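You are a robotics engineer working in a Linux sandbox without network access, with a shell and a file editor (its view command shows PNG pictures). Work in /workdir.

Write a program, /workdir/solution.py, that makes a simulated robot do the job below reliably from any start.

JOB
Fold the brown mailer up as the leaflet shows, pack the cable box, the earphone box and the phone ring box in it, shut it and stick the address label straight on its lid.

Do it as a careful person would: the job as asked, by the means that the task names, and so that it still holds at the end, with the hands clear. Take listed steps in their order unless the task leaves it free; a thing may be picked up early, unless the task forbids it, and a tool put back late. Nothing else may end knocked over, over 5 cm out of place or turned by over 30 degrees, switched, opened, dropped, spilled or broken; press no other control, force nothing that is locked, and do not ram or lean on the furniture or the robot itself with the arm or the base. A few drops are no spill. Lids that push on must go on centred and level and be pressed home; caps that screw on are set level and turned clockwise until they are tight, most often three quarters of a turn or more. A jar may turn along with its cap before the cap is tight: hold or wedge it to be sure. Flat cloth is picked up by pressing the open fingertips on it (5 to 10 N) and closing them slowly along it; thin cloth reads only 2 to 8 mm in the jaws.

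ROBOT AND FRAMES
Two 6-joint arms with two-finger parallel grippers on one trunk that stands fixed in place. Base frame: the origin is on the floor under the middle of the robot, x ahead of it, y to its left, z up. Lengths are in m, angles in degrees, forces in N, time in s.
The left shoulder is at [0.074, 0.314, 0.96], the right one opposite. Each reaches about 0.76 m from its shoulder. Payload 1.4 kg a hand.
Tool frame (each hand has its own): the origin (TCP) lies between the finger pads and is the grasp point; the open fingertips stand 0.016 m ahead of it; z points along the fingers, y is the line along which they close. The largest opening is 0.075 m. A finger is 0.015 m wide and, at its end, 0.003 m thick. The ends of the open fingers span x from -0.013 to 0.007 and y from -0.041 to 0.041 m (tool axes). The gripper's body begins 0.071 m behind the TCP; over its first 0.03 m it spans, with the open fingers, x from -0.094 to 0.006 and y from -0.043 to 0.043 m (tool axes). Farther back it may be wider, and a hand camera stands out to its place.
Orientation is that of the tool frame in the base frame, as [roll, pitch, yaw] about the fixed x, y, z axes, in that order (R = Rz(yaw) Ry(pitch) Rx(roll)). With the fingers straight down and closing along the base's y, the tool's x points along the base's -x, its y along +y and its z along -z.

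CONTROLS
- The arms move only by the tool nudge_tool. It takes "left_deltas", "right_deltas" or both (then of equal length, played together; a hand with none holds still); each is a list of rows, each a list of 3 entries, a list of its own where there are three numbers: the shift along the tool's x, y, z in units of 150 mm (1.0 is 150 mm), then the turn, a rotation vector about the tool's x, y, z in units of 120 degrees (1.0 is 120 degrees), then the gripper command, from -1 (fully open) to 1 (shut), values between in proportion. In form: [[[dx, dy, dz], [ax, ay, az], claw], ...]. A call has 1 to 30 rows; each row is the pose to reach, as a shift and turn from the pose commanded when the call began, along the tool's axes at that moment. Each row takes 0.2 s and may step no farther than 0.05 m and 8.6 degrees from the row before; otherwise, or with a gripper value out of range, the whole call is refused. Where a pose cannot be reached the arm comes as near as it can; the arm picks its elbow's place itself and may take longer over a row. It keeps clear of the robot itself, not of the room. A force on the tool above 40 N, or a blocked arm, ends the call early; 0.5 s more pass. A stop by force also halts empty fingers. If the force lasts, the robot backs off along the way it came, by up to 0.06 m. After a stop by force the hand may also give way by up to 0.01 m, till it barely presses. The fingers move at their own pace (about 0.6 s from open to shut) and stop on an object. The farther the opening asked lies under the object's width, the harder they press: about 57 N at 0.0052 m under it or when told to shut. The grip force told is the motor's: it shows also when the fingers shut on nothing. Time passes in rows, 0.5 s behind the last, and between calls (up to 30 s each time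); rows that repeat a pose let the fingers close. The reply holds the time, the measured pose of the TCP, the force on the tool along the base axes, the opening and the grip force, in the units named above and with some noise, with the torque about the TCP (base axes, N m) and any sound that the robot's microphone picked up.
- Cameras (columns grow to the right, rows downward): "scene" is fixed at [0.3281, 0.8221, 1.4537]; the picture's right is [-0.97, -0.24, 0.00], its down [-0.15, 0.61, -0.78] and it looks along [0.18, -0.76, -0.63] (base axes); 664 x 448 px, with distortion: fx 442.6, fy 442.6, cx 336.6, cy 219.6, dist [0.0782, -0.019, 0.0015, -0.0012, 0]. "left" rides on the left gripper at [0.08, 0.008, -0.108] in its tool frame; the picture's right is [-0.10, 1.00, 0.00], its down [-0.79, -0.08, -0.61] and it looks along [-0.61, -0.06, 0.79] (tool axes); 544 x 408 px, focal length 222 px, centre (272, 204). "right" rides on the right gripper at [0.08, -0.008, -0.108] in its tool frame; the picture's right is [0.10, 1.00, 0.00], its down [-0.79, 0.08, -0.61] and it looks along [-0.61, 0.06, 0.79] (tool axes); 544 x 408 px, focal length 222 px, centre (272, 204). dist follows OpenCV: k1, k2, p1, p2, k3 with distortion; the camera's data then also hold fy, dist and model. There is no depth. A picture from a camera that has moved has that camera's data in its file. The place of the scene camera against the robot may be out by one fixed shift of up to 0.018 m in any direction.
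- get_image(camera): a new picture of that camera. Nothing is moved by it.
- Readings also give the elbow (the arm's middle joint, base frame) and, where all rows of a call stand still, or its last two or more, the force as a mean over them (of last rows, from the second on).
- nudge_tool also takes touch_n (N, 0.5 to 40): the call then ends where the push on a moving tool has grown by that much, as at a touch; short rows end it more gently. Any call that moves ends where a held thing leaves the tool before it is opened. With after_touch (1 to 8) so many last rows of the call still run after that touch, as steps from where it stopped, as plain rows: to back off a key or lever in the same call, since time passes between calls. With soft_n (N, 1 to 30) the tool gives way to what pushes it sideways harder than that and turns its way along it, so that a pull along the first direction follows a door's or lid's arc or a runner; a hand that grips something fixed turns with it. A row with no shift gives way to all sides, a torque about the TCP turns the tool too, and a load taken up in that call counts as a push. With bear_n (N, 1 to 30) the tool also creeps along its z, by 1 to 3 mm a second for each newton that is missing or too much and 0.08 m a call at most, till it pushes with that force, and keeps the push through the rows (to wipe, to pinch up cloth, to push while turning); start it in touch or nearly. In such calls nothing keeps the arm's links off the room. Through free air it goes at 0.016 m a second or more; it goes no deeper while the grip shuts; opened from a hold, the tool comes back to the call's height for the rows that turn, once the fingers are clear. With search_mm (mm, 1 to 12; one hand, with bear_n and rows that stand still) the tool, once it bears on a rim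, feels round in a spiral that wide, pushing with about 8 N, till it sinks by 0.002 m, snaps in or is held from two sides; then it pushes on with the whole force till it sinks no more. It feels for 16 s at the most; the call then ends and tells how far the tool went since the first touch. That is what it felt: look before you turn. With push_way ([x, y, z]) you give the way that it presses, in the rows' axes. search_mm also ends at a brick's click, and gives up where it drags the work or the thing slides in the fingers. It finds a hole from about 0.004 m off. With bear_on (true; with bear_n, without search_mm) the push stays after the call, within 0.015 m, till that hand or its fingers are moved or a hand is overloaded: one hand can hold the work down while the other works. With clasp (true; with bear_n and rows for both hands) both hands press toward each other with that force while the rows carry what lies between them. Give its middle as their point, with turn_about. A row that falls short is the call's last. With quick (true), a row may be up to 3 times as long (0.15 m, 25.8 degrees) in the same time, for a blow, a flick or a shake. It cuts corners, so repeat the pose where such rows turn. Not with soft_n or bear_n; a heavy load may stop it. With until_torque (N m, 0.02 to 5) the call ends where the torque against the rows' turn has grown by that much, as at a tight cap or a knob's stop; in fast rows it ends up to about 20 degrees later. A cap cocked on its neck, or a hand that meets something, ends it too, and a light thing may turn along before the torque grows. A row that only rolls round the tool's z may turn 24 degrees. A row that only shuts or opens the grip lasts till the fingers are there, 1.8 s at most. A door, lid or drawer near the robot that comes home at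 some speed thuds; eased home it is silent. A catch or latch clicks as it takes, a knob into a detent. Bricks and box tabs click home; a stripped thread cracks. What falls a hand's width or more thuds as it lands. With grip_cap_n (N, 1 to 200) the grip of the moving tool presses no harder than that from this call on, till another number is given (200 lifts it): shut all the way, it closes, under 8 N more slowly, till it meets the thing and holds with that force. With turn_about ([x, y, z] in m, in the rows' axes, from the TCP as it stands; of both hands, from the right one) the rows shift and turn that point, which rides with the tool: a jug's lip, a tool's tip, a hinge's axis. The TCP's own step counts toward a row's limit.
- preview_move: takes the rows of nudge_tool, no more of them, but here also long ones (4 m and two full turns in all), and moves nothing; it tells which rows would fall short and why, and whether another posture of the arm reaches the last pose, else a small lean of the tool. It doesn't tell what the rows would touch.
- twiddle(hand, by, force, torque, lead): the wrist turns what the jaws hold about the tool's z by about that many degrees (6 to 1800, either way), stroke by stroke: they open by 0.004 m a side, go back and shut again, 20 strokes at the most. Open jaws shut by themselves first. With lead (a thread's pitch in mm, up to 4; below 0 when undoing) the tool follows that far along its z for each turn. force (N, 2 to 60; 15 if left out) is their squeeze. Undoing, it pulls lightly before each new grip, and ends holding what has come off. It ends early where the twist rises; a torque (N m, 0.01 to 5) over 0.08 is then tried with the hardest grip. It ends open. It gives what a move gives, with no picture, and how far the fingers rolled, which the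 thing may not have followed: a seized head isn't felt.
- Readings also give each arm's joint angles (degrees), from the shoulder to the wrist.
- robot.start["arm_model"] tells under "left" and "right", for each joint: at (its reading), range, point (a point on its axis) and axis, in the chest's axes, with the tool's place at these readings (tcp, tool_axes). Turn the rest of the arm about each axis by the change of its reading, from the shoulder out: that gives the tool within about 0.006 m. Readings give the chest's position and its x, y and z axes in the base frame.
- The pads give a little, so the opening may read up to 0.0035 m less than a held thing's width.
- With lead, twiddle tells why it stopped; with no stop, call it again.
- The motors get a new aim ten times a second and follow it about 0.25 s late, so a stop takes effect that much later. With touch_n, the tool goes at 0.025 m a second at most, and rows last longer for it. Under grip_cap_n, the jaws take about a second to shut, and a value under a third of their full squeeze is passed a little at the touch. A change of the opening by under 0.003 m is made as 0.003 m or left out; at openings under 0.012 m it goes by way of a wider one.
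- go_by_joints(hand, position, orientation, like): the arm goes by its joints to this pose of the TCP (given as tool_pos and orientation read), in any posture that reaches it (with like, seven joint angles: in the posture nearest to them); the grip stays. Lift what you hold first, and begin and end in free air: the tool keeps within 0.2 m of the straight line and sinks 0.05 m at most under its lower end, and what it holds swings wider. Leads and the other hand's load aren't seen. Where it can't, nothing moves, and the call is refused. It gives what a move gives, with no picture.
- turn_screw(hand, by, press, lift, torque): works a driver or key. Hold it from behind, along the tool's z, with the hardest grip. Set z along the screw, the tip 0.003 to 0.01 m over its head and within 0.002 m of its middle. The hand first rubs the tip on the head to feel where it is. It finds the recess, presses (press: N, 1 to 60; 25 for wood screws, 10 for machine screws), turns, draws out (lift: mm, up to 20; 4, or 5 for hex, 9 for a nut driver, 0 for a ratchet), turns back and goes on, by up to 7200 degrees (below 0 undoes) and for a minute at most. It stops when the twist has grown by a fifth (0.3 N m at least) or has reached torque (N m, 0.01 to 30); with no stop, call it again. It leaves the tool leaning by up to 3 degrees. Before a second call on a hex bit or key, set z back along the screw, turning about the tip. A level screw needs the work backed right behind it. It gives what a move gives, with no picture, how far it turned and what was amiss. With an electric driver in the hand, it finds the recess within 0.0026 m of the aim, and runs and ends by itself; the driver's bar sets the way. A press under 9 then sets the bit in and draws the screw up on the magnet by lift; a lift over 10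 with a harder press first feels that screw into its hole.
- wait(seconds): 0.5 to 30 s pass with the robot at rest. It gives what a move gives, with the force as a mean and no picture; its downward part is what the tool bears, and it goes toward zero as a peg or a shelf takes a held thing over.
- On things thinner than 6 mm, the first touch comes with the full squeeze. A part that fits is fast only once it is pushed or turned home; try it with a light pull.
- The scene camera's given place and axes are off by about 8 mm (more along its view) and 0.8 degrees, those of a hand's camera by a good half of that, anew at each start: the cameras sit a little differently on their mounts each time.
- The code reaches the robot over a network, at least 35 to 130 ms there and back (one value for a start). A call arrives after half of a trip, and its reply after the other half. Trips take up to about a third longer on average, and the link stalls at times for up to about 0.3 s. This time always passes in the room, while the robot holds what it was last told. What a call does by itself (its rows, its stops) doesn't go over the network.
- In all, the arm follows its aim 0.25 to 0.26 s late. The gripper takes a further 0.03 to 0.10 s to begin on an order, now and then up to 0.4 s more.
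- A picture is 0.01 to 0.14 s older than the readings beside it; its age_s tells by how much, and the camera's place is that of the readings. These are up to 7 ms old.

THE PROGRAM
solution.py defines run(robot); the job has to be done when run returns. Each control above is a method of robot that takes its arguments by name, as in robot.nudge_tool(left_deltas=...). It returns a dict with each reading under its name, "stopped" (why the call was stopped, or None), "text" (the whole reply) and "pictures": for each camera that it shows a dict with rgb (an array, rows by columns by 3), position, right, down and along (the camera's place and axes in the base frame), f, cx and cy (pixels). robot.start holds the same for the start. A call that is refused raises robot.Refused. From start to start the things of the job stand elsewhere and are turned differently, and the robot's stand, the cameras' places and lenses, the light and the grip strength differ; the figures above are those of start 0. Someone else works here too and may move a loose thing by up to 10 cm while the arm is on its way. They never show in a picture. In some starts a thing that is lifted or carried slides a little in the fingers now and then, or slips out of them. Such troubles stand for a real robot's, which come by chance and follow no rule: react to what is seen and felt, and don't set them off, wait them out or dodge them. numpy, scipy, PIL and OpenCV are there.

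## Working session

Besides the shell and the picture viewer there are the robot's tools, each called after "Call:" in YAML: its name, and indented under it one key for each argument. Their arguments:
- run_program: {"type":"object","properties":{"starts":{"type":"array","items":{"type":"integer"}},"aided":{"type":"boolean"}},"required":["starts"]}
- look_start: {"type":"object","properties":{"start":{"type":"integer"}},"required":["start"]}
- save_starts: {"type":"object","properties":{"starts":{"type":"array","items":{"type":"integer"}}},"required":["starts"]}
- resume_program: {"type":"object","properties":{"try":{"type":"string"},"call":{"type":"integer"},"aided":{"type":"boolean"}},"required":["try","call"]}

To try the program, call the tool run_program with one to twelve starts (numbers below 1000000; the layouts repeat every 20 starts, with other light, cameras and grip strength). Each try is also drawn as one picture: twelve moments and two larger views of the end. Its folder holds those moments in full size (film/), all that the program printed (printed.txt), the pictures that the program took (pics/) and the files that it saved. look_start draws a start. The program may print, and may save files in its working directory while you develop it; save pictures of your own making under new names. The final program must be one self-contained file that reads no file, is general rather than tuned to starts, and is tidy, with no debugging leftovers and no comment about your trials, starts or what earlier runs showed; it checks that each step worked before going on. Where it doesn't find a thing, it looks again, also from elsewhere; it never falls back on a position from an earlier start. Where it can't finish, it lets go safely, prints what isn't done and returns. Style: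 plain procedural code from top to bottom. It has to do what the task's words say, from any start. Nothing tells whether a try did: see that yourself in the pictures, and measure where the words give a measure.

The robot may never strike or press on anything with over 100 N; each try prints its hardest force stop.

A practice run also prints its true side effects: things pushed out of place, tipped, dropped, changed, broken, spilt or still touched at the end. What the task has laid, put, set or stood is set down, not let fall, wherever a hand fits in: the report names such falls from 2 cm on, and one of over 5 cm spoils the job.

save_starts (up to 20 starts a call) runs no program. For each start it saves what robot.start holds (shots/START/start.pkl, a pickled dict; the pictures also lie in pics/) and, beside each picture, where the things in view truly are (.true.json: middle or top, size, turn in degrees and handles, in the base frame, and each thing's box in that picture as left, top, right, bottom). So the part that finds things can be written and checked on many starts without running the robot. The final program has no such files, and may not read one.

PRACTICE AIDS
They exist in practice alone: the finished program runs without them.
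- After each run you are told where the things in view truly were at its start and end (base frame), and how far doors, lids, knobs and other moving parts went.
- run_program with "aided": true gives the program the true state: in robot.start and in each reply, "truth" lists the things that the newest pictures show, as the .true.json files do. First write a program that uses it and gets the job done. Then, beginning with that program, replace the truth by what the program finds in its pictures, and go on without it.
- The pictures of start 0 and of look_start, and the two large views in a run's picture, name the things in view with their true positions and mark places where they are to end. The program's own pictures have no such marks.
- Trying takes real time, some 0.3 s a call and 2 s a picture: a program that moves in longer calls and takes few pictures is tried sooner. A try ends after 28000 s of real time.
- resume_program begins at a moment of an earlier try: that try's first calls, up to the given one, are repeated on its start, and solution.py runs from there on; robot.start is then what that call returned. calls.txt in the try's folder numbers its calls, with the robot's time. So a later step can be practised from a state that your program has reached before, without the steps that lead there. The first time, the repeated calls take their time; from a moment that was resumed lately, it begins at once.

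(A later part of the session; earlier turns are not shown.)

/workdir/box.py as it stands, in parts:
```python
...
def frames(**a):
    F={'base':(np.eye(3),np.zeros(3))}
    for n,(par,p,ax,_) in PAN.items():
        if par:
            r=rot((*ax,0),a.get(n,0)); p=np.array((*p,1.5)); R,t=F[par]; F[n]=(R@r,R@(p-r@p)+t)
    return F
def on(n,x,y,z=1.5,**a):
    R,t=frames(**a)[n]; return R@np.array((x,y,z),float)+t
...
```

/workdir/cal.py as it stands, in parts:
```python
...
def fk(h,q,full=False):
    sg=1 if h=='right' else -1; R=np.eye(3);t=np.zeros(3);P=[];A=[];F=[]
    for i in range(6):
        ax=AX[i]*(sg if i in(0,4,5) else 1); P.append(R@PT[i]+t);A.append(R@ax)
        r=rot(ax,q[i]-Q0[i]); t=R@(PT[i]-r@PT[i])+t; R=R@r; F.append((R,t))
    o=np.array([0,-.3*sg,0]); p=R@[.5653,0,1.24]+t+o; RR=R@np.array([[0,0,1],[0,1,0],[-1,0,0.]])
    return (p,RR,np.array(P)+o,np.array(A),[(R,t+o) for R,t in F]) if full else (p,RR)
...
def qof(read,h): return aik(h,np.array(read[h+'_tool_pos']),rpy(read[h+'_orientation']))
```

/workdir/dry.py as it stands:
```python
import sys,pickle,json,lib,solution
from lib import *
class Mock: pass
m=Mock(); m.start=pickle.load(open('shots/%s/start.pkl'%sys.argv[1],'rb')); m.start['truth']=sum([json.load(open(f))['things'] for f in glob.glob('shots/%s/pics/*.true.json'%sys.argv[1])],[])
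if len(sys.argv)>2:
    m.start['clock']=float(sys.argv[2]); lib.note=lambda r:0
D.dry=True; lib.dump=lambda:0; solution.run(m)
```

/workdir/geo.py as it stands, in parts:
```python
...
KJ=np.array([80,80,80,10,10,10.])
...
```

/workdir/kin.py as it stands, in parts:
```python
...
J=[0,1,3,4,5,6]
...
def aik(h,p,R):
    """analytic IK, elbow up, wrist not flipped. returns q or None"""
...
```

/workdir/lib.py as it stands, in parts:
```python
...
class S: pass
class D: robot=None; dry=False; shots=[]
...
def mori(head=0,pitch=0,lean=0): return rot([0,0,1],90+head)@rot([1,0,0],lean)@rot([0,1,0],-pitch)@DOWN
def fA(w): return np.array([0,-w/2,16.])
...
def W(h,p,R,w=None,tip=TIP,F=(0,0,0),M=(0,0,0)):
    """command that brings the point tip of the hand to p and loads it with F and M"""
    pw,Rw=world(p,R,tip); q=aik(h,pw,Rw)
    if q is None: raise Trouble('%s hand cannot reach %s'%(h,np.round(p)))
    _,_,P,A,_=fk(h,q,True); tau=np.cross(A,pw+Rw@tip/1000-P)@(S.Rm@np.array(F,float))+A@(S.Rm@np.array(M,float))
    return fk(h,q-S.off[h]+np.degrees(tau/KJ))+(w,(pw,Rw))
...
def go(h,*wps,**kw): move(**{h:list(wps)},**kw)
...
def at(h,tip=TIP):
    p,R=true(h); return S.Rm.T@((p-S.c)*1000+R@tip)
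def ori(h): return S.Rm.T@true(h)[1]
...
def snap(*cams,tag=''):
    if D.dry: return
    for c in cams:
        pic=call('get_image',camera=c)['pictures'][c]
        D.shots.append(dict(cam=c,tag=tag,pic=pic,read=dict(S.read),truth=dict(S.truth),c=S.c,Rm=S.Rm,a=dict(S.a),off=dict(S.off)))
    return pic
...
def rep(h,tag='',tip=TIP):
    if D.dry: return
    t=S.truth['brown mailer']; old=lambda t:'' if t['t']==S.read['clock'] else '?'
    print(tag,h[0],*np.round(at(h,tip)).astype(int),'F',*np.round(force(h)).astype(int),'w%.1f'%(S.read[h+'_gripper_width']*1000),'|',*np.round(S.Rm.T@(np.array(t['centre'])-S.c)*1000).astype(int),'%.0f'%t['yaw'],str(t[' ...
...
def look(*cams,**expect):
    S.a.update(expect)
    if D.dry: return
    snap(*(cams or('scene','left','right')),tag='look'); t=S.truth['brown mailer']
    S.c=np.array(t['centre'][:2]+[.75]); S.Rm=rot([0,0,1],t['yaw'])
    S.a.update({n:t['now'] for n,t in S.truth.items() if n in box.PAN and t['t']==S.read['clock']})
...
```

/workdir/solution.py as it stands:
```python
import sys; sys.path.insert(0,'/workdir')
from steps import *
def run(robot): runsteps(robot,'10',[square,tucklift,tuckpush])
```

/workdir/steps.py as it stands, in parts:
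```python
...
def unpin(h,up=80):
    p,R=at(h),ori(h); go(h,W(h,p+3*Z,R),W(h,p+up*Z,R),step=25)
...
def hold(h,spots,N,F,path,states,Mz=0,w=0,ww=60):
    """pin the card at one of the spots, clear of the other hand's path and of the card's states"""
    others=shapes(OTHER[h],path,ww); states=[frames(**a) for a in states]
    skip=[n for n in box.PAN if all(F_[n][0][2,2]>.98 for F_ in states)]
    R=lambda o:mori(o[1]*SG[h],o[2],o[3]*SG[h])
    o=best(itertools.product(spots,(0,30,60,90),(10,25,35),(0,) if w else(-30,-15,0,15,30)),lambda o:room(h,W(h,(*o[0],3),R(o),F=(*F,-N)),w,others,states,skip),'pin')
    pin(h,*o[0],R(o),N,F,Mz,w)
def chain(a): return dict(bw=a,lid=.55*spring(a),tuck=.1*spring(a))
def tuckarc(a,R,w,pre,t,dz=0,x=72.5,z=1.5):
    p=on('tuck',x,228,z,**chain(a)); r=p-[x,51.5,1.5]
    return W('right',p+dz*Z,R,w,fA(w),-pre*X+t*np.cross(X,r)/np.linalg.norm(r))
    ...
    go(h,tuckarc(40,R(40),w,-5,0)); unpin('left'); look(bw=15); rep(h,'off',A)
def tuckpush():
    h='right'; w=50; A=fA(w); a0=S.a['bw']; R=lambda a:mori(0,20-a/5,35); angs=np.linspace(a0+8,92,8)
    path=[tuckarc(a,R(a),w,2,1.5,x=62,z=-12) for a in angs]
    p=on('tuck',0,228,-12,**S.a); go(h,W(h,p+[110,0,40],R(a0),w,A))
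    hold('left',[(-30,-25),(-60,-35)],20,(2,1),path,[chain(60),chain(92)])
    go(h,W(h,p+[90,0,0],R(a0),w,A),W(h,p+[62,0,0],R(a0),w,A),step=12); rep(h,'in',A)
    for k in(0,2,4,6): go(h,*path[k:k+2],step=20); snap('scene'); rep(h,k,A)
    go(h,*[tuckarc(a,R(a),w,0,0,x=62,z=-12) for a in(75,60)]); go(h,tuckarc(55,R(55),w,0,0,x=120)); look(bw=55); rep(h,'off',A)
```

```bash
cd /workdir; cat >> lib.py <<'E'
def load(h,tip=TIP):
    """force and moment that the hand exerts at tip, from how far the joints trail their command"""
    if D.dry: return np.zeros(3),np.zeros(3)
    q=qof(S.read,h); p,R,P,A,_=fk(h,q,True); J=np.c_[np.cross(A,p+R@tip/1000-P),A]
    w=np.linalg.solve(J.T@J+1e-5*np.eye(6),J.T@(KJ*np.radians(aik(h,*S.cmd[h])-q))); return S.Rm.T@w[:3],S.Rm.T@w[3:]
E
python3 - <<'E'
s=open('/workdir/steps.py').read()
s=s[:s.index('def tuckpush')]+'''def tuckpush():
    h='right'; w=0; a0=S.a['bw']; R=lambda a:mori(0,20-a/5,40); angs=np.linspace(a0+8,100,8)
    path=[tuckarc(a,R(a),w,1,1.5,x=58,z=-12) for a in angs]
    p=on('tuck',0,228,-12,**S.a); go(h,W(h,p+[110,0,40],R(a0),w))
    hold('left',[(-30,0),(-30,-25),(-60,-35)],22,(1,1),path,[chain(60),chain(100)],ww=0)
    go(h,W(h,p+[90,0,0],R(a0)),W(h,p+[58,0,0],R(a0)),step=12); rep(h,'in')
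    for k in(0,2,4,6): go(h,*path[k:k+2],step=20); snap('scene'); rep(h,k)
    go(h,*[tuckarc(a,R(a),w,0,0,x=58,z=-12) for a in(80,60,48)]); go(h,tuckarc(48,R(48),w,0,0,x=130)); unpin('left'); look(bw=60); rep(h,'off')
VG=198; HINGE=np.array([0,0,VG-109.3+4])
def lidpose(bw,lid,F=(0,0,0),M=0,w=None,up=0):
    return W('right',on('bw',0,109.3,bw=bw)+up*Z,mori(90,0,90-bw-lid),w,HINGE,F,M*X)
def lidgrip():
    h='right'; T=on('tuck',0,261.5,**S.a); A=fA(75); R=mori(90,20,-10)
    path=[lidpose(90,0),lidpose(130,-30,(0,-8,-7),-.2)]
    go(h,W(h,T+[100,0,30],R,75,A),W(h,T+[0,15,15],R,75,A))
    hold('left',[(-10,-25),(-30,-25),(-40,-40)],26,(0,5),path,[dict(bw=130,lid=-25)],ww=3)
    go(h,W(h,T+[0,15,-25],R,75,A),step=15); rep(h,'hook',A)
    go(h,W(h,(0,(T[1]+75)/2,178),mori(90,10,-5),75,A),W(h,(0,80,180),mori(90,0,0),75,A),step=20); rep(h,'up',A)
    go(h,lidpose(90,0,w=60),step=15); rep(h,'down',HINGE)
    go(h,*[lidpose(90,0,w=0)]*3); snap('scene','right'); rep(h,'grip',HINGE)
def bend(angs):
    h='right'
    for bw,lid in angs:
        n=frames(bw=bw)['bw'][0][:,2]; F,M=load(h,HINGE); u=np.cross(n,X)
        go(h,lidpose(bw,lid,n*(n@F)-2*u,M[0]),step=15); snap('scene'); p=at(h,HINGE)
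        rep(h,'%d %d est %.0f %.0f F%.1f M%.2f'%(bw,lid,np.degrees(np.arctan2(p[2]-1.5,p[1]-51.5)),np.degrees(np.arctan2(-ori(h)[2,2],-ori(h)[1,2])),n@F,M[0]),HINGE)
def overfold():
    bend([(90,0),(105,-10),(120,-20),(130,-30),(130,-30),(130,-30)])
    go('right',lidpose(115,-20,(0,-4,-3)),lidpose(90,-8),step=15); rep('right','back',HINGE)
    go('right',*[lidpose(90,-8,w=75)]*3); look('scene','right'); rep('right','open',HINGE)
'''
open('/workdir/steps.py','w').write(s)
E
sed -i 's/tuckpush\]/tuckpush,lidgrip,overfold]/' solution.py; ls st; python3 dry.py 10 $(ls -t st | sed -n 2p | sed 's/10_//;s/.pkl//')
```

```text
10_1.10.pkl
10_16.00.pkl
10_16.80.pkl
10_17.10.pkl
10_38.60.pkl
10_45.50.pkl
10_59.30.pkl
resumed /workdir/st/10_38.60.pkl 38.6
== tuckpush
  best pin ((-30, 0), 90, 10, -30) [169.  39.  44.  51.  31.]
== lidgrip
  best pin ((-40, -40), 60, 35, 30) [149.  71.   4.  26.  -3.]
  !! ['left'] {'slack': 50, 'body': 85, 'hands': -8}
  !! ['right'] {'slack': 6, 'body': 99, 'hands': 4}
  !! ['right'] {'slack': 12, 'body': 99, 'hands': 4}
== overfold
  !! ['right'] {'slack': 13, 'body': 99, 'hands': 3}
  !! ['right'] {'slack': 18, 'body': 99, 'hands': 2}
  !! ['right'] {'slack': 28, 'body': 99, 'hands': 1}
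  !! ['right'] {'slack': 34, 'body': 99, 'hands': 0}
  !! ['right'] {'slack': 34, 'body': 99, 'hands': 0}
  !! ['right'] {'slack': 34, 'body': 99, 'hands': 0}
  !! ['right'] {'slack': -4, 'body': 99, 'hands': 2}
  !! ['right'] {'slack': -4, 'body': 99, 'hands': 6}
== end
```

```bash
cd /workdir && ls && cat lib.py
```

```text
__pycache__
bound.pkl
box.py
c1.py
c2.py
c3.py
c4.py
c5.py
cal.py
cal_10.json
cal_7.json
d1.py
d2.py
d3.py
d4.py
d5.py
d6.py
dev.py
dry.py
fit0.py
geo.py
geo0.py
k1.py
kin.py
lib.py
mont.py
pics
rect.py
runs
shots
solution.py
sph.npy
st
start0
steps.py
t1.py
t2.py
t3.pkl
t3.py
t4.pkl
t4.py
t5.pkl
t5.py
t6.py
t7.py
t8.py
tex.npy
v
import numpy as np, pickle, os, glob, json, itertools
from kin import *
from cal import fk,qof,mount,crease_obs,crease_res,least_squares
from geo import boxes,sat,BODY,TABLE,sub,KJ
import box
from box import on,frames,held
np.set_printoptions(precision=3,suppress=True,linewidth=200)
H=('left','right'); SG={'left':-1,'right':1}; OTHER={'left':'right','right':'left'}
DOWN=rpy([180,0,180]); TIP=np.array([0,0,16.]); GP=np.array([0,0,4.])
class S: pass
class D: robot=None; dry=False; shots=[]
class Trouble(Exception): pass
NAMES={'front wall':'fw','back wall':'bw','lid':'lid','tuck flap':'tuck'}
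for s in('left','right'):
    for a,b in(('front ear','fe'),('back ear','be'),('outer wall','ow'),('wall top','wt'),('inner wall','iw'),('lid wing','wing')): NAMES[s+' '+a]=s[0]+b
def call(name,**k):
    r=getattr(D.robot,name)(**k); S.n+=1; note(r); return r
def note(r):
    if 'left_tool_pos' in r: S.read={k:v for k,v in r.items() if k not in('pictures','truth')}
    for t in r.get('truth',[]): S.truth[NAMES.get(t['name'][13:],t['name'])]=dict(t,t=S.read['clock'])
def meas(h): return np.array(S.read[h+'_tool_pos']),rpy(S.read[h+'_orientation'])
def init(robot,key):
    D.robot=robot; D.key=key
    if robot.start['clock']>0.5:
        f=max(glob.glob('/workdir/st/%s_*.pkl'%key),key=lambda f:(abs(float(f[:-4].split('_')[-1])-robot.start['clock'])<.26,os.path.getmtime(f)))
        for k,v in pickle.load(open(f,'rb')).items(): setattr(S,k,v)
        print('resumed',f,robot.start['clock']); note(robot.start); return
    S.n=0;S.truth={};S.step=0;S.a={};S.off={h:np.zeros(6) for h in H}; note(robot.start)
    S.cmd={h:meas(h) for h in H}; S.w={h:75. for h in H}; S.pose={}
    t=S.truth['brown mailer']; S.c=np.array(t['centre'][:2]+[.75]); S.Rm=rot([0,0,1],t['yaw'])
def mark(name):
    if D.dry: print('==',name); return
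    call('wait',seconds=.5); print('== before',name,'call',S.n)
    pickle.dump({k:v for k,v in vars(S).items() if k[0]!='_'},open('/workdir/st/%s_%.2f.pkl'%(D.key,S.read['clock']),'wb'))
def mori(head=0,pitch=0,lean=0): return rot([0,0,1],90+head)@rot([1,0,0],lean)@rot([0,1,0],-pitch)@DOWN
def fA(w): return np.array([0,-w/2,16.])
def fB(w): return np.array([0,w/2,16.])
def world(p,R,tip): return S.c+S.Rm@(np.array(p,float)-R@tip)/1000,S.Rm@R
def W(h,p,R,w=None,tip=TIP,F=(0,0,0),M=(0,0,0)):
    """command that brings the point tip of the hand to p and loads it with F and M"""
    pw,Rw=world(p,R,tip); q=aik(h,pw,Rw)
    if q is None: raise Trouble('%s hand cannot reach %s'%(h,np.round(p)))
    _,_,P,A,_=fk(h,q,True); tau=np.cross(A,pw+Rw@tip/1000-P)@(S.Rm@np.array(F,float))+A@(S.Rm@np.array(M,float))
    return fk(h,q-S.off[h]+np.degrees(tau/KJ))+(w,(pw,Rw))
def compliance(h,p,R,tip):
    pw,Rw=world(p,R,tip); _,_,P,A,_=fk(h,aik(h,pw,Rw),True); J=S.Rm.T@np.cross(A,pw+Rw@tip/1000-P).T; return 1000*(J/KJ)@J.T
def dense(p0,R0,w0,wps,step,ang):
    out=[]
    for wp in wps:
        p,R=wp[:2]; w=w0 if wp[2] is None else wp[2]
        rv=Rot.from_matrix(R0.T@R).as_rotvec(degrees=True)
        n=int(max(1,np.ceil(np.linalg.norm(p-p0)*1000/step),np.ceil(np.linalg.norm(rv)/ang)))
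        out+=[(p0+(p-p0)*k/n,R0@Rot.from_rotvec(rv*k/n,degrees=True).as_matrix(),w) for k in range(1,n+1)]
        p0,R0,w0=p,R,w
    return out
def audit(P):
    m=dict(slack=99,body=99,hands=99)
    for k in range(max(map(len,P.values()))):
        at={h:P[h][k] if h in P else S.cmd[h]+(S.w[h],) for h in H}; sl={h:slack(h,*at[h][:2]) for h in H}
        m['slack']=min(m['slack'],*[sl[h] for h in P])
        if min(sl.values())<-50: continue
        B={h:boxes(h,*at[h]) for h in H}
        m['hands']=min(m['hands'],sat(B['left'],B['right'])); m['body']=min(m['body'],*[sat(sub(B[h],slice(0,9)),BODY) for h in P])
    return m
def move(left=None,right=None,step=30,ang=7,**kw):
    I={h:w for h,w in(('left',left),('right',right)) if w}
    P={h:dense(*S.cmd[h],S.w[h],w,step,ang) for h,w in I.items()}; n=max(map(len,P.values()))
    for h in P: P[h]+=[P[h][-1]]*(n-len(P[h]))
    m=audit(P)
    if m['slack']<3 or min(m['body'],m['hands'])<5: print('  !!',list(P),{k:round(float(v)) for k,v in m.items()})
    i=0
    while i<n:
        j=min(n,i+30)
        for h in P:
            j=next((k for k in range(i,j) if np.trace(S.cmd[h][1].T@P[h][k][1])<0.15),j)
        a={h+'_deltas':[[(S.cmd[h][1].T@(p-S.cmd[h][0])/.15).tolist(),(Rot.from_matrix(S.cmd[h][1].T@R).as_rotvec(degrees=True)/120).tolist(),float(1-w/37.5)] for p,R,w in P[h][i:j]] for h in P}
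        if not D.dry:
            if min(m['body'],m['hands'])<5 or m['slack']<3:
                t=call('preview_move',**a)['text']
                if 'fall short' in t: raise Trouble(t[:200])
            r=call('nudge_tool',**a,**kw)
            extra={k:r[k] for k in r if not k.startswith(('left_','right_','chest','stopped')) and k not in('text','clock','truth','pictures') and 'allow' not in k and 'stops so far' not in k}
            if extra: print('   extra:',extra)
            if r['stopped'] or 'out of reach' in r['text']: raise Trouble('stopped: %s'%r['stopped'])
        for h in P: S.cmd[h]=P[h][j-1][:2]; S.w[h]=P[h][j-1][2]
        i=j
    for h in I: S.pose[h]=I[h][-1][3]
def go(h,*wps,**kw): move(**{h:list(wps)},**kw)
def true(h): return S.pose[h] if D.dry else fk(h,qof(S.read,h)+S.off[h])
def at(h,tip=TIP):
    p,R=true(h); return S.Rm.T@((p-S.c)*1000+R@tip)
def ori(h): return S.Rm.T@true(h)[1]
def force(h): return S.Rm.T@np.array(S.read[h+'_ft_force'])
def snap(*cams,tag=''):
    if D.dry: return
    for c in cams:
        pic=call('get_image',camera=c)['pictures'][c]
        D.shots.append(dict(cam=c,tag=tag,pic=pic,read=dict(S.read),truth=dict(S.truth),c=S.c,Rm=S.Rm,a=dict(S.a),off=dict(S.off)))
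    return pic
def dump(): pickle.dump(D.shots,open('shots.pkl','wb'))
def rep(h,tag='',tip=TIP):
    if D.dry: return
    t=S.truth['brown mailer']; old=lambda t:'' if t['t']==S.read['clock'] else '?'
    print(tag,h[0],*np.round(at(h,tip)).astype(int),'F',*np.round(force(h)).astype(int),'w%.1f'%(S.read[h+'_gripper_width']*1000),'|',*np.round(S.Rm.T@(np.array(t['centre'])-S.c)*1000).astype(int),'%.0f'%t['yaw'],str(t['tilt'])+old(t),'|',*['%s=%.0f%s'%(n,t['now'],old(t)) for n,t in sorted(S.truth.items()) if n in box.PAN and abs(t['now'])>1.5 and (not S.watch or n in S.watch)])
S.watch=()
def look(*cams,**expect):
    S.a.update(expect)
    if D.dry: return
    snap(*(cams or('scene','left','right')),tag='look'); t=S.truth['brown mailer']
    S.c=np.array(t['centre'][:2]+[.75]); S.Rm=rot([0,0,1],t['yaw'])
    S.a.update({n:t['now'] for n,t in S.truth.items() if n in box.PAN and t['t']==S.read['clock']})
def absolute(h,p,R,w=None): return fk(h,aik(h,np.array(p),R)-S.off[h])+(w,(np.array(p),R))
def park(*hs): move(**{h:[absolute(h,(.27,-.33*SG[h],1.0),rot([0,0,1],30*SG[h])@DOWN)] for h in hs},step=45,ang=8)
def calibrate(key): S.off={h:np.array(v) for h,v in json.load(open('/workdir/cal_%s.json'%key)).items()}
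def runsteps(robot,key,steps):
    init(robot,key)
    try:
        for k,f in enumerate(steps):
            if k<S.step: continue
            S.step=k; mark(f.__name__); f()
        S.step=len(steps); mark('end')
    except Trouble as e: print('TROUBLE',e)
    snap('scene','left','right'); dump()
def room(h,wp,w,others=(),states=(),skip=()):
    """margins (mm) of a command: joints, robot's body, other hand, table, card"""
    m=[3*slack(h,*wp[:2])]
    if m[0]<0: return m
    b=boxes(h,*wp[:2],w); p,R=wp[3]
    P=np.vstack(box.cloud(h,w)); P=(P[P[:,2]<0]@R.T+(p-S.c)*1000)@S.Rm
    return m+[sat(sub(b,slice(0,9)),BODY),min([sat(b,o) for o in others],default=99),2*sat(sub(boxes(h,p,R,w),slice(2,None)),TABLE),
              min([2*box.clear(P,F,skip)[0] for F in states],default=99)]
def best(options,margins,label=''):
    def score(o):
        try: m=margins(o)
        except Trouble: return -99,[]
        return min(m)+.02*np.minimum(m,40).sum(),m
    (s,m),o=max(((score(o),o) for o in options),key=lambda t:t[0][0]); print('  best',label,o,np.round(m)); return o
def shapes(h,wps,w): return [boxes(h,*wp[:2],w) for wp in wps]
def load(h,tip=TIP):
    """force and moment that the hand exerts at tip, from how far the joints trail their command"""
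    if D.dry: return np.zeros(3),np.zeros(3)
    q=qof(S.read,h); p,R,P,A,_=fk(h,q,True); J=np.c_[np.cross(A,p+R@tip/1000-P),A]
    w=np.linalg.solve(J.T@J+1e-5*np.eye(6),J.T@(KJ*np.radians(aik(h,*S.cmd[h])-q))); return S.Rm.T@w[:3],S.Rm.T@w[3:]
```

```bash
cd /workdir && cat steps.py && cat box.py && cat dry.py && cat solution.py
```

```text
from lib import *
X,Y,Z=np.eye(3)
def pin(h,x,y,R,N,F=(0,0),Mz=0,w=0,high=90):
    """press the fingertips on the card"""
    p=np.array([x,y,3.]); go(h,W(h,p+high*Z,R,w),W(h,p+12*Z,R),step=40); go(h,W(h,p,R,F=-3*Z),step=8)
    p=at(h); go(h,W(h,p,R,F=(*F,-N),M=Mz*Z),step=12); rep(h,'pin')
def unpin(h,up=80):
    p,R=at(h),ori(h); go(h,W(h,p+3*Z,R),W(h,p+up*Z,R),step=25)
def yaw(): return np.degrees(np.arctan2(S.Rm[1,0],S.Rm[0,0]))
def drag(x,y,turn):
    R={h:mori(45*SG[h],20,0) for h in H}; p={h:np.array([100.*SG[h],10,3]) for h in H}
    move(**{h:[W(h,p[h]+90*Z,R[h],0),W(h,p[h]+12*Z,R[h])] for h in H},step=40)
    move(**{h:[W(h,p[h],R[h],F=-8*Z)] for h in H},step=8); p={h:at(h) for h in H}
    c0,R0,y0=S.c,S.Rm,yaw(); c1=np.array([x,y,.75]); path={h:[] for h in H}
    way={h:(c1-c0)*1000+(rot(Z,turn)-R0)@p[h] for h in H}
    for t in np.linspace(0,1,6)[1:]:
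        S.c=c0+t*(c1-c0); S.Rm=rot(Z,y0+t*(turn-y0))
        for h in H: path[h].append(W(h,p[h],R[h],F=-8*Z+4.5*S.Rm.T@way[h]/(np.linalg.norm(way[h])+3)))
    move(**path,step=12); rep('left'); rep('right'); move(**{h:[W(h,at(h)+3*Z,R[h]),W(h,at(h)+90*Z,R[h])] for h in H},step=25); park(*H); look(); rep('right','dragged')
def catch(h,edge,inw,R,w,tip,pre,gap=7):
    """plant the tip outside an edge and load it against the edge; returns the table's level"""
    edge=np.array([*edge,0.]); inw=np.array([*inw,0.]); p=edge-gap*inw
    go(h,W(h,p+70*Z,R,w,tip),W(h,p+9*Z,R,w,tip),step=40); go(h,W(h,p-4*Z,R,w,tip),step=6); edge[2]=at(h,tip)[2] if not D.dry else 3
    C=compliance(h,edge,R,tip); go(h,W(h,edge,R,w,tip,inw*pre-Z*(C[2]@inw*pre+3)/C[2,2]),step=8); rep(h,'catch',tip)
    return edge[2]
def spring(a): return np.clip(np.minimum(a,20+.23*(a-20)),0,40)
def square(): calibrate(D.key); park(*H); look(); drag(.335,-.04,-90); print(S.c)
def hold(h,spots,N,F,path,states,Mz=0,w=0,ww=60):
    """pin the card at one of the spots, clear of the other hand's path and of the card's states"""
    others=shapes(OTHER[h],path,ww); states=[frames(**a) for a in states]
    skip=[n for n in box.PAN if all(F_[n][0][2,2]>.98 for F_ in states)]
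    R=lambda o:mori(o[1]*SG[h],o[2],o[3]*SG[h])
    o=best(itertools.product(spots,(0,30,60,90),(10,25,35),(0,) if w else(-30,-15,0,15,30)),lambda o:room(h,W(h,(*o[0],3),R(o),F=(*F,-N)),w,others,states,skip),'pin')
    pin(h,*o[0],R(o),N,F,Mz,w)
def chain(a): return dict(bw=a,lid=.55*spring(a),tuck=.1*spring(a))
def tuckarc(a,R,w,pre,t,dz=0,x=72.5,z=1.5):
    p=on('tuck',x,228,z,**chain(a)); r=p-[x,51.5,1.5]
    return W('right',p+dz*Z,R,w,fA(w),-pre*X+t*np.cross(X,r)/np.linalg.norm(r))
def tucklift(pre=6):
    h='right'; w=60; A=fA(w); p0=best((10,15,20,25,30),lambda p:room(h,tuckarc(0,mori(0,p,8),w,pre,0),w)[:1]+[60-p]); R=lambda a:mori(0,p0+min(a,22),8); angs=range(5,41,5)
    hold('left',[(-10,5),(-30,0)],26,(pre,0),[tuckarc(a,R(a),w,pre,.5) for a in(0,20,40)],[chain(40)],-.6,75)
    z0=catch(h,(72.5,228),(-1,0),R(0),w,A,pre); go(h,tuckarc(0,R(0),w,pre,0,z0-1.5),step=5)
    go(h,*[tuckarc(a,R(a),w,pre,.5,z0-1.5) for a in angs],step=25); rep(h,'up',A)
    go(h,tuckarc(40,R(40),w,-5,0)); unpin('left'); look(bw=15); rep(h,'off',A)
def tuckpush():
    h='right'; w=0; a0=S.a['bw']; R=lambda a:mori(0,20-a/5,40); angs=np.linspace(a0+8,100,8)
    path=[tuckarc(a,R(a),w,1,1.5,x=58,z=-12) for a in angs]
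    p=on('tuck',0,228,-12,**S.a); go(h,W(h,p+[110,0,40],R(a0),w))
    hold('left',[(-30,0),(-30,-25),(-60,-35)],22,(1,1),path,[chain(60),chain(100)],ww=0)
    go(h,W(h,p+[90,0,0],R(a0)),W(h,p+[58,0,0],R(a0)),step=12); rep(h,'in')
    for k in(0,2,4,6): go(h,*path[k:k+2],step=20); snap('scene'); rep(h,k)
    go(h,*[tuckarc(a,R(a),w,0,0,x=58,z=-12) for a in(80,60,48)]); go(h,tuckarc(48,R(48),w,0,0,x=130)); unpin('left'); look(bw=60); rep(h,'off')
VG=198; HINGE=np.array([0,0,VG-109.3+4])
def lidpose(bw,lid,F=(0,0,0),M=0,w=None,up=0):
    return W('right',on('bw',0,109.3,bw=bw)+up*Z,mori(90,0,90-bw-lid),w,HINGE,F,M*X)
def lidgrip():
    h='right'; T=on('tuck',0,261.5,**S.a); A=fA(75); R=mori(90,20,-10)
    path=[lidpose(90,0),lidpose(130,-30,(0,-8,-7),-.2)]
    go(h,W(h,T+[100,0,30],R,75,A),W(h,T+[0,15,15],R,75,A))
    hold('left',[(-10,-25),(-30,-25),(-40,-40)],26,(0,5),path,[dict(bw=130,lid=-25)],ww=3)
    go(h,W(h,T+[0,15,-25],R,75,A),step=15); rep(h,'hook',A)
    go(h,W(h,(0,(T[1]+75)/2,178),mori(90,10,-5),75,A),W(h,(0,80,180),mori(90,0,0),75,A),step=20); rep(h,'up',A)
    go(h,lidpose(90,0,w=60),step=15); rep(h,'down',HINGE)
    go(h,*[lidpose(90,0,w=0)]*3); snap('scene','right'); rep(h,'grip',HINGE)
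def bend(angs):
    h='right'
    for bw,lid in angs:
        n=frames(bw=bw)['bw'][0][:,2]; F,M=load(h,HINGE); u=np.cross(n,X)
        go(h,lidpose(bw,lid,n*(n@F)-2*u,M[0]),step=15); snap('scene'); p=at(h,HINGE)
        rep(h,'%d %d est %.0f %.0f F%.1f M%.2f'%(bw,lid,np.degrees(np.arctan2(p[2]-1.5,p[1]-51.5)),np.degrees(np.arctan2(-ori(h)[2,2],-ori(h)[1,2])),n@F,M[0]),HINGE)
def overfold():
    bend([(90,0),(105,-10),(120,-20),(130,-30),(130,-30),(130,-30)])
    go('right',lidpose(115,-20,(0,-4,-3)),lidpose(90,-8),step=15); rep('right','back',HINGE)
    go('right',*[lidpose(90,-8,w=75)]*3); look('scene','right'); rep('right','open',HINGE)
import numpy as np
from kin import rot
def mirror(P): return P+[(-x,y) for x,y in P[::-1]]
PAN={'base':(None,None,None,mirror([(88.3,-51.5),(88.3,51.5)])),
 'fw':('base',(0,-51.5),(-1,0),mirror([(85,-51.5),(85,-109.5)])),
 'bw':('base',(0,51.5),(1,0),mirror([(85,51.5),(85,109.3)])),
 'lid':('bw',(0,109.3),(1,0),mirror([(77,109.3),(77,209)])),
 'tuck':('lid',(0,209),(1,0),mirror([(73.3,209),(72,243),(66,256),(52,261.5)]))}
for s,n in((1,'r'),(-1,'l')):
    ear=[(85,108),(105.6,106),(131.3,91.8),(132.5,60.5),(128,54.5),(85,54.5)]
    PAN[n+'be']=('bw',(85*s,0),(0,-s),[(x*s,y) for x,y in ear])
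    PAN[n+'fe']=('fw',(85*s,0),(0,-s),[(x*s,-y) for x,y in ear])
    PAN[n+'ow']=('base',(88.3*s,0),(0,-s),[(88.3*s,-53.2),(146.4*s,-53.2),(146.4*s,53.2),(88.3*s,53.2)])
    PAN[n+'wt']=(n+'ow',(146.4*s,0),(0,-s),[(146.4*s,-49),(153.1*s,-49),(153.1*s,49),(146.4*s,49)])
    PAN[n+'iw']=(n+'wt',(153.1*s,0),(0,-s),[(153.1*s,-49),(208.6*s,-46.6),(208.6*s,46.6),(153.1*s,49)])
    PAN[n+'wing']=('lid',(76.8*s,0),(0,-s),[(x*s,y) for x,y in[(76.8,203),(126,186.6),(126.5,154.5),(112,135),(99,120.5),(86,113),(76.8,111.5)]])
def frames(**a):
    F={'base':(np.eye(3),np.zeros(3))}
    for n,(par,p,ax,_) in PAN.items():
        if par:
            r=rot((*ax,0),a.get(n,0)); p=np.array((*p,1.5)); R,t=F[par]; F[n]=(R@r,R@(p-r@p)+t)
    return F
def on(n,x,y,z=1.5,**a):
    R,t=frames(**a)[n]; return R@np.array((x,y,z),float)+t
def grid(x0,x1,y0,y1,z0,z1,s=9):
    ax=[np.linspace(a,b,int(abs(b-a)/s)+2) for a,b in((x0,x1),(y0,y1),(z0,z1))]
    P=np.stack(np.meshgrid(*ax,indexing='ij'),-1); m=np.ones(P.shape[:3],bool); m[1:-1,1:-1,1:-1]=False
    return P[m]
FZ=np.array([16,13,10,5,-1,-8,-15.5,-24,-33,-43,-53,-70]);FX=np.array([1,-1.5,-6.9,-11.4,-16.8,-23,-29,-36,-44,-53,-62,-80]);FT=np.array([3.2,3.2,3.3,3.6,4.3,5.2,7,10.5,14.5,18.5,22,24])
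FING=np.array([(x,y,z) for z,x0,t in zip(FZ,FX,FT) for x in np.linspace(x0,6.5,int((6.5-x0)/7)+2) for y in(0,t*(0.35+0.65*(x-x0)/(6.5-x0)))])
BULK=np.vstack([grid(-96,8,-44,44,-103,-70),grid(-74,-14,-28,28,-190,-100),grid(62,100,-28,12,-140,-88),grid(0,70,-16,6,-125,-105)])
def cloud(h,w):
    """finger A, finger B, bulk (tool frame, mm)"""
    return FING*[1,-1,1]-[0,w/2,0],FING+[0,w/2,0],BULK*[1,1 if h=='right' else -1,1]
def pdist(P,n,F):
    R,t=F[n]; Q=(P-t)@R; V=np.array(PAN[n][3]); E=np.roll(V,-1,0)-V
    N=E[:,::-1]*[1,-1]/np.linalg.norm(E,axis=1)[:,None]; N*=np.sign(((V-V.mean(0))*N).sum(1))[:,None]
    d=(Q[:,:2]@N.T-(V*N).sum(1)).max(1)
    return np.hypot(np.maximum(d,0),Q[:,2]-1.5)-1.5
def clear(P,F,skip=()):
    return min((pdist(P,n,F).min(),n) for n in PAN if n not in skip)
def held(n,x,y,az,cam=1,**a):
    """tool pose gripping panel n at flat (x,y); az: flat direction from the grip to the hand's body; cam: side of the camera"""
    b=np.array([np.cos(np.radians(az)),np.sin(np.radians(az)),0]); z=-b; xt=cam*np.cross([0,0,1],b)
    R,t=frames(**a)[n]; return R@np.array((x,y,1.5))+t,R@np.array([xt,np.cross(z,xt),z]).T
import sys,pickle,json,lib,solution
from lib import *
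class Mock: pass
m=Mock(); m.start=pickle.load(open('shots/%s/start.pkl'%sys.argv[1],'rb')); m.start['truth']=sum([json.load(open(f))['things'] for f in glob.glob('shots/%s/pics/*.true.json'%sys.argv[1])],[])
if len(sys.argv)>2:
    m.start['clock']=float(sys.argv[2]); lib.note=lambda r:0
D.dry=True; lib.dump=lambda:0; solution.run(m)
import sys; sys.path.insert(0,'/workdir')
from steps import *
def run(robot): runsteps(robot,'10',[square,tucklift,tuckpush,lidgrip,overfold])
```

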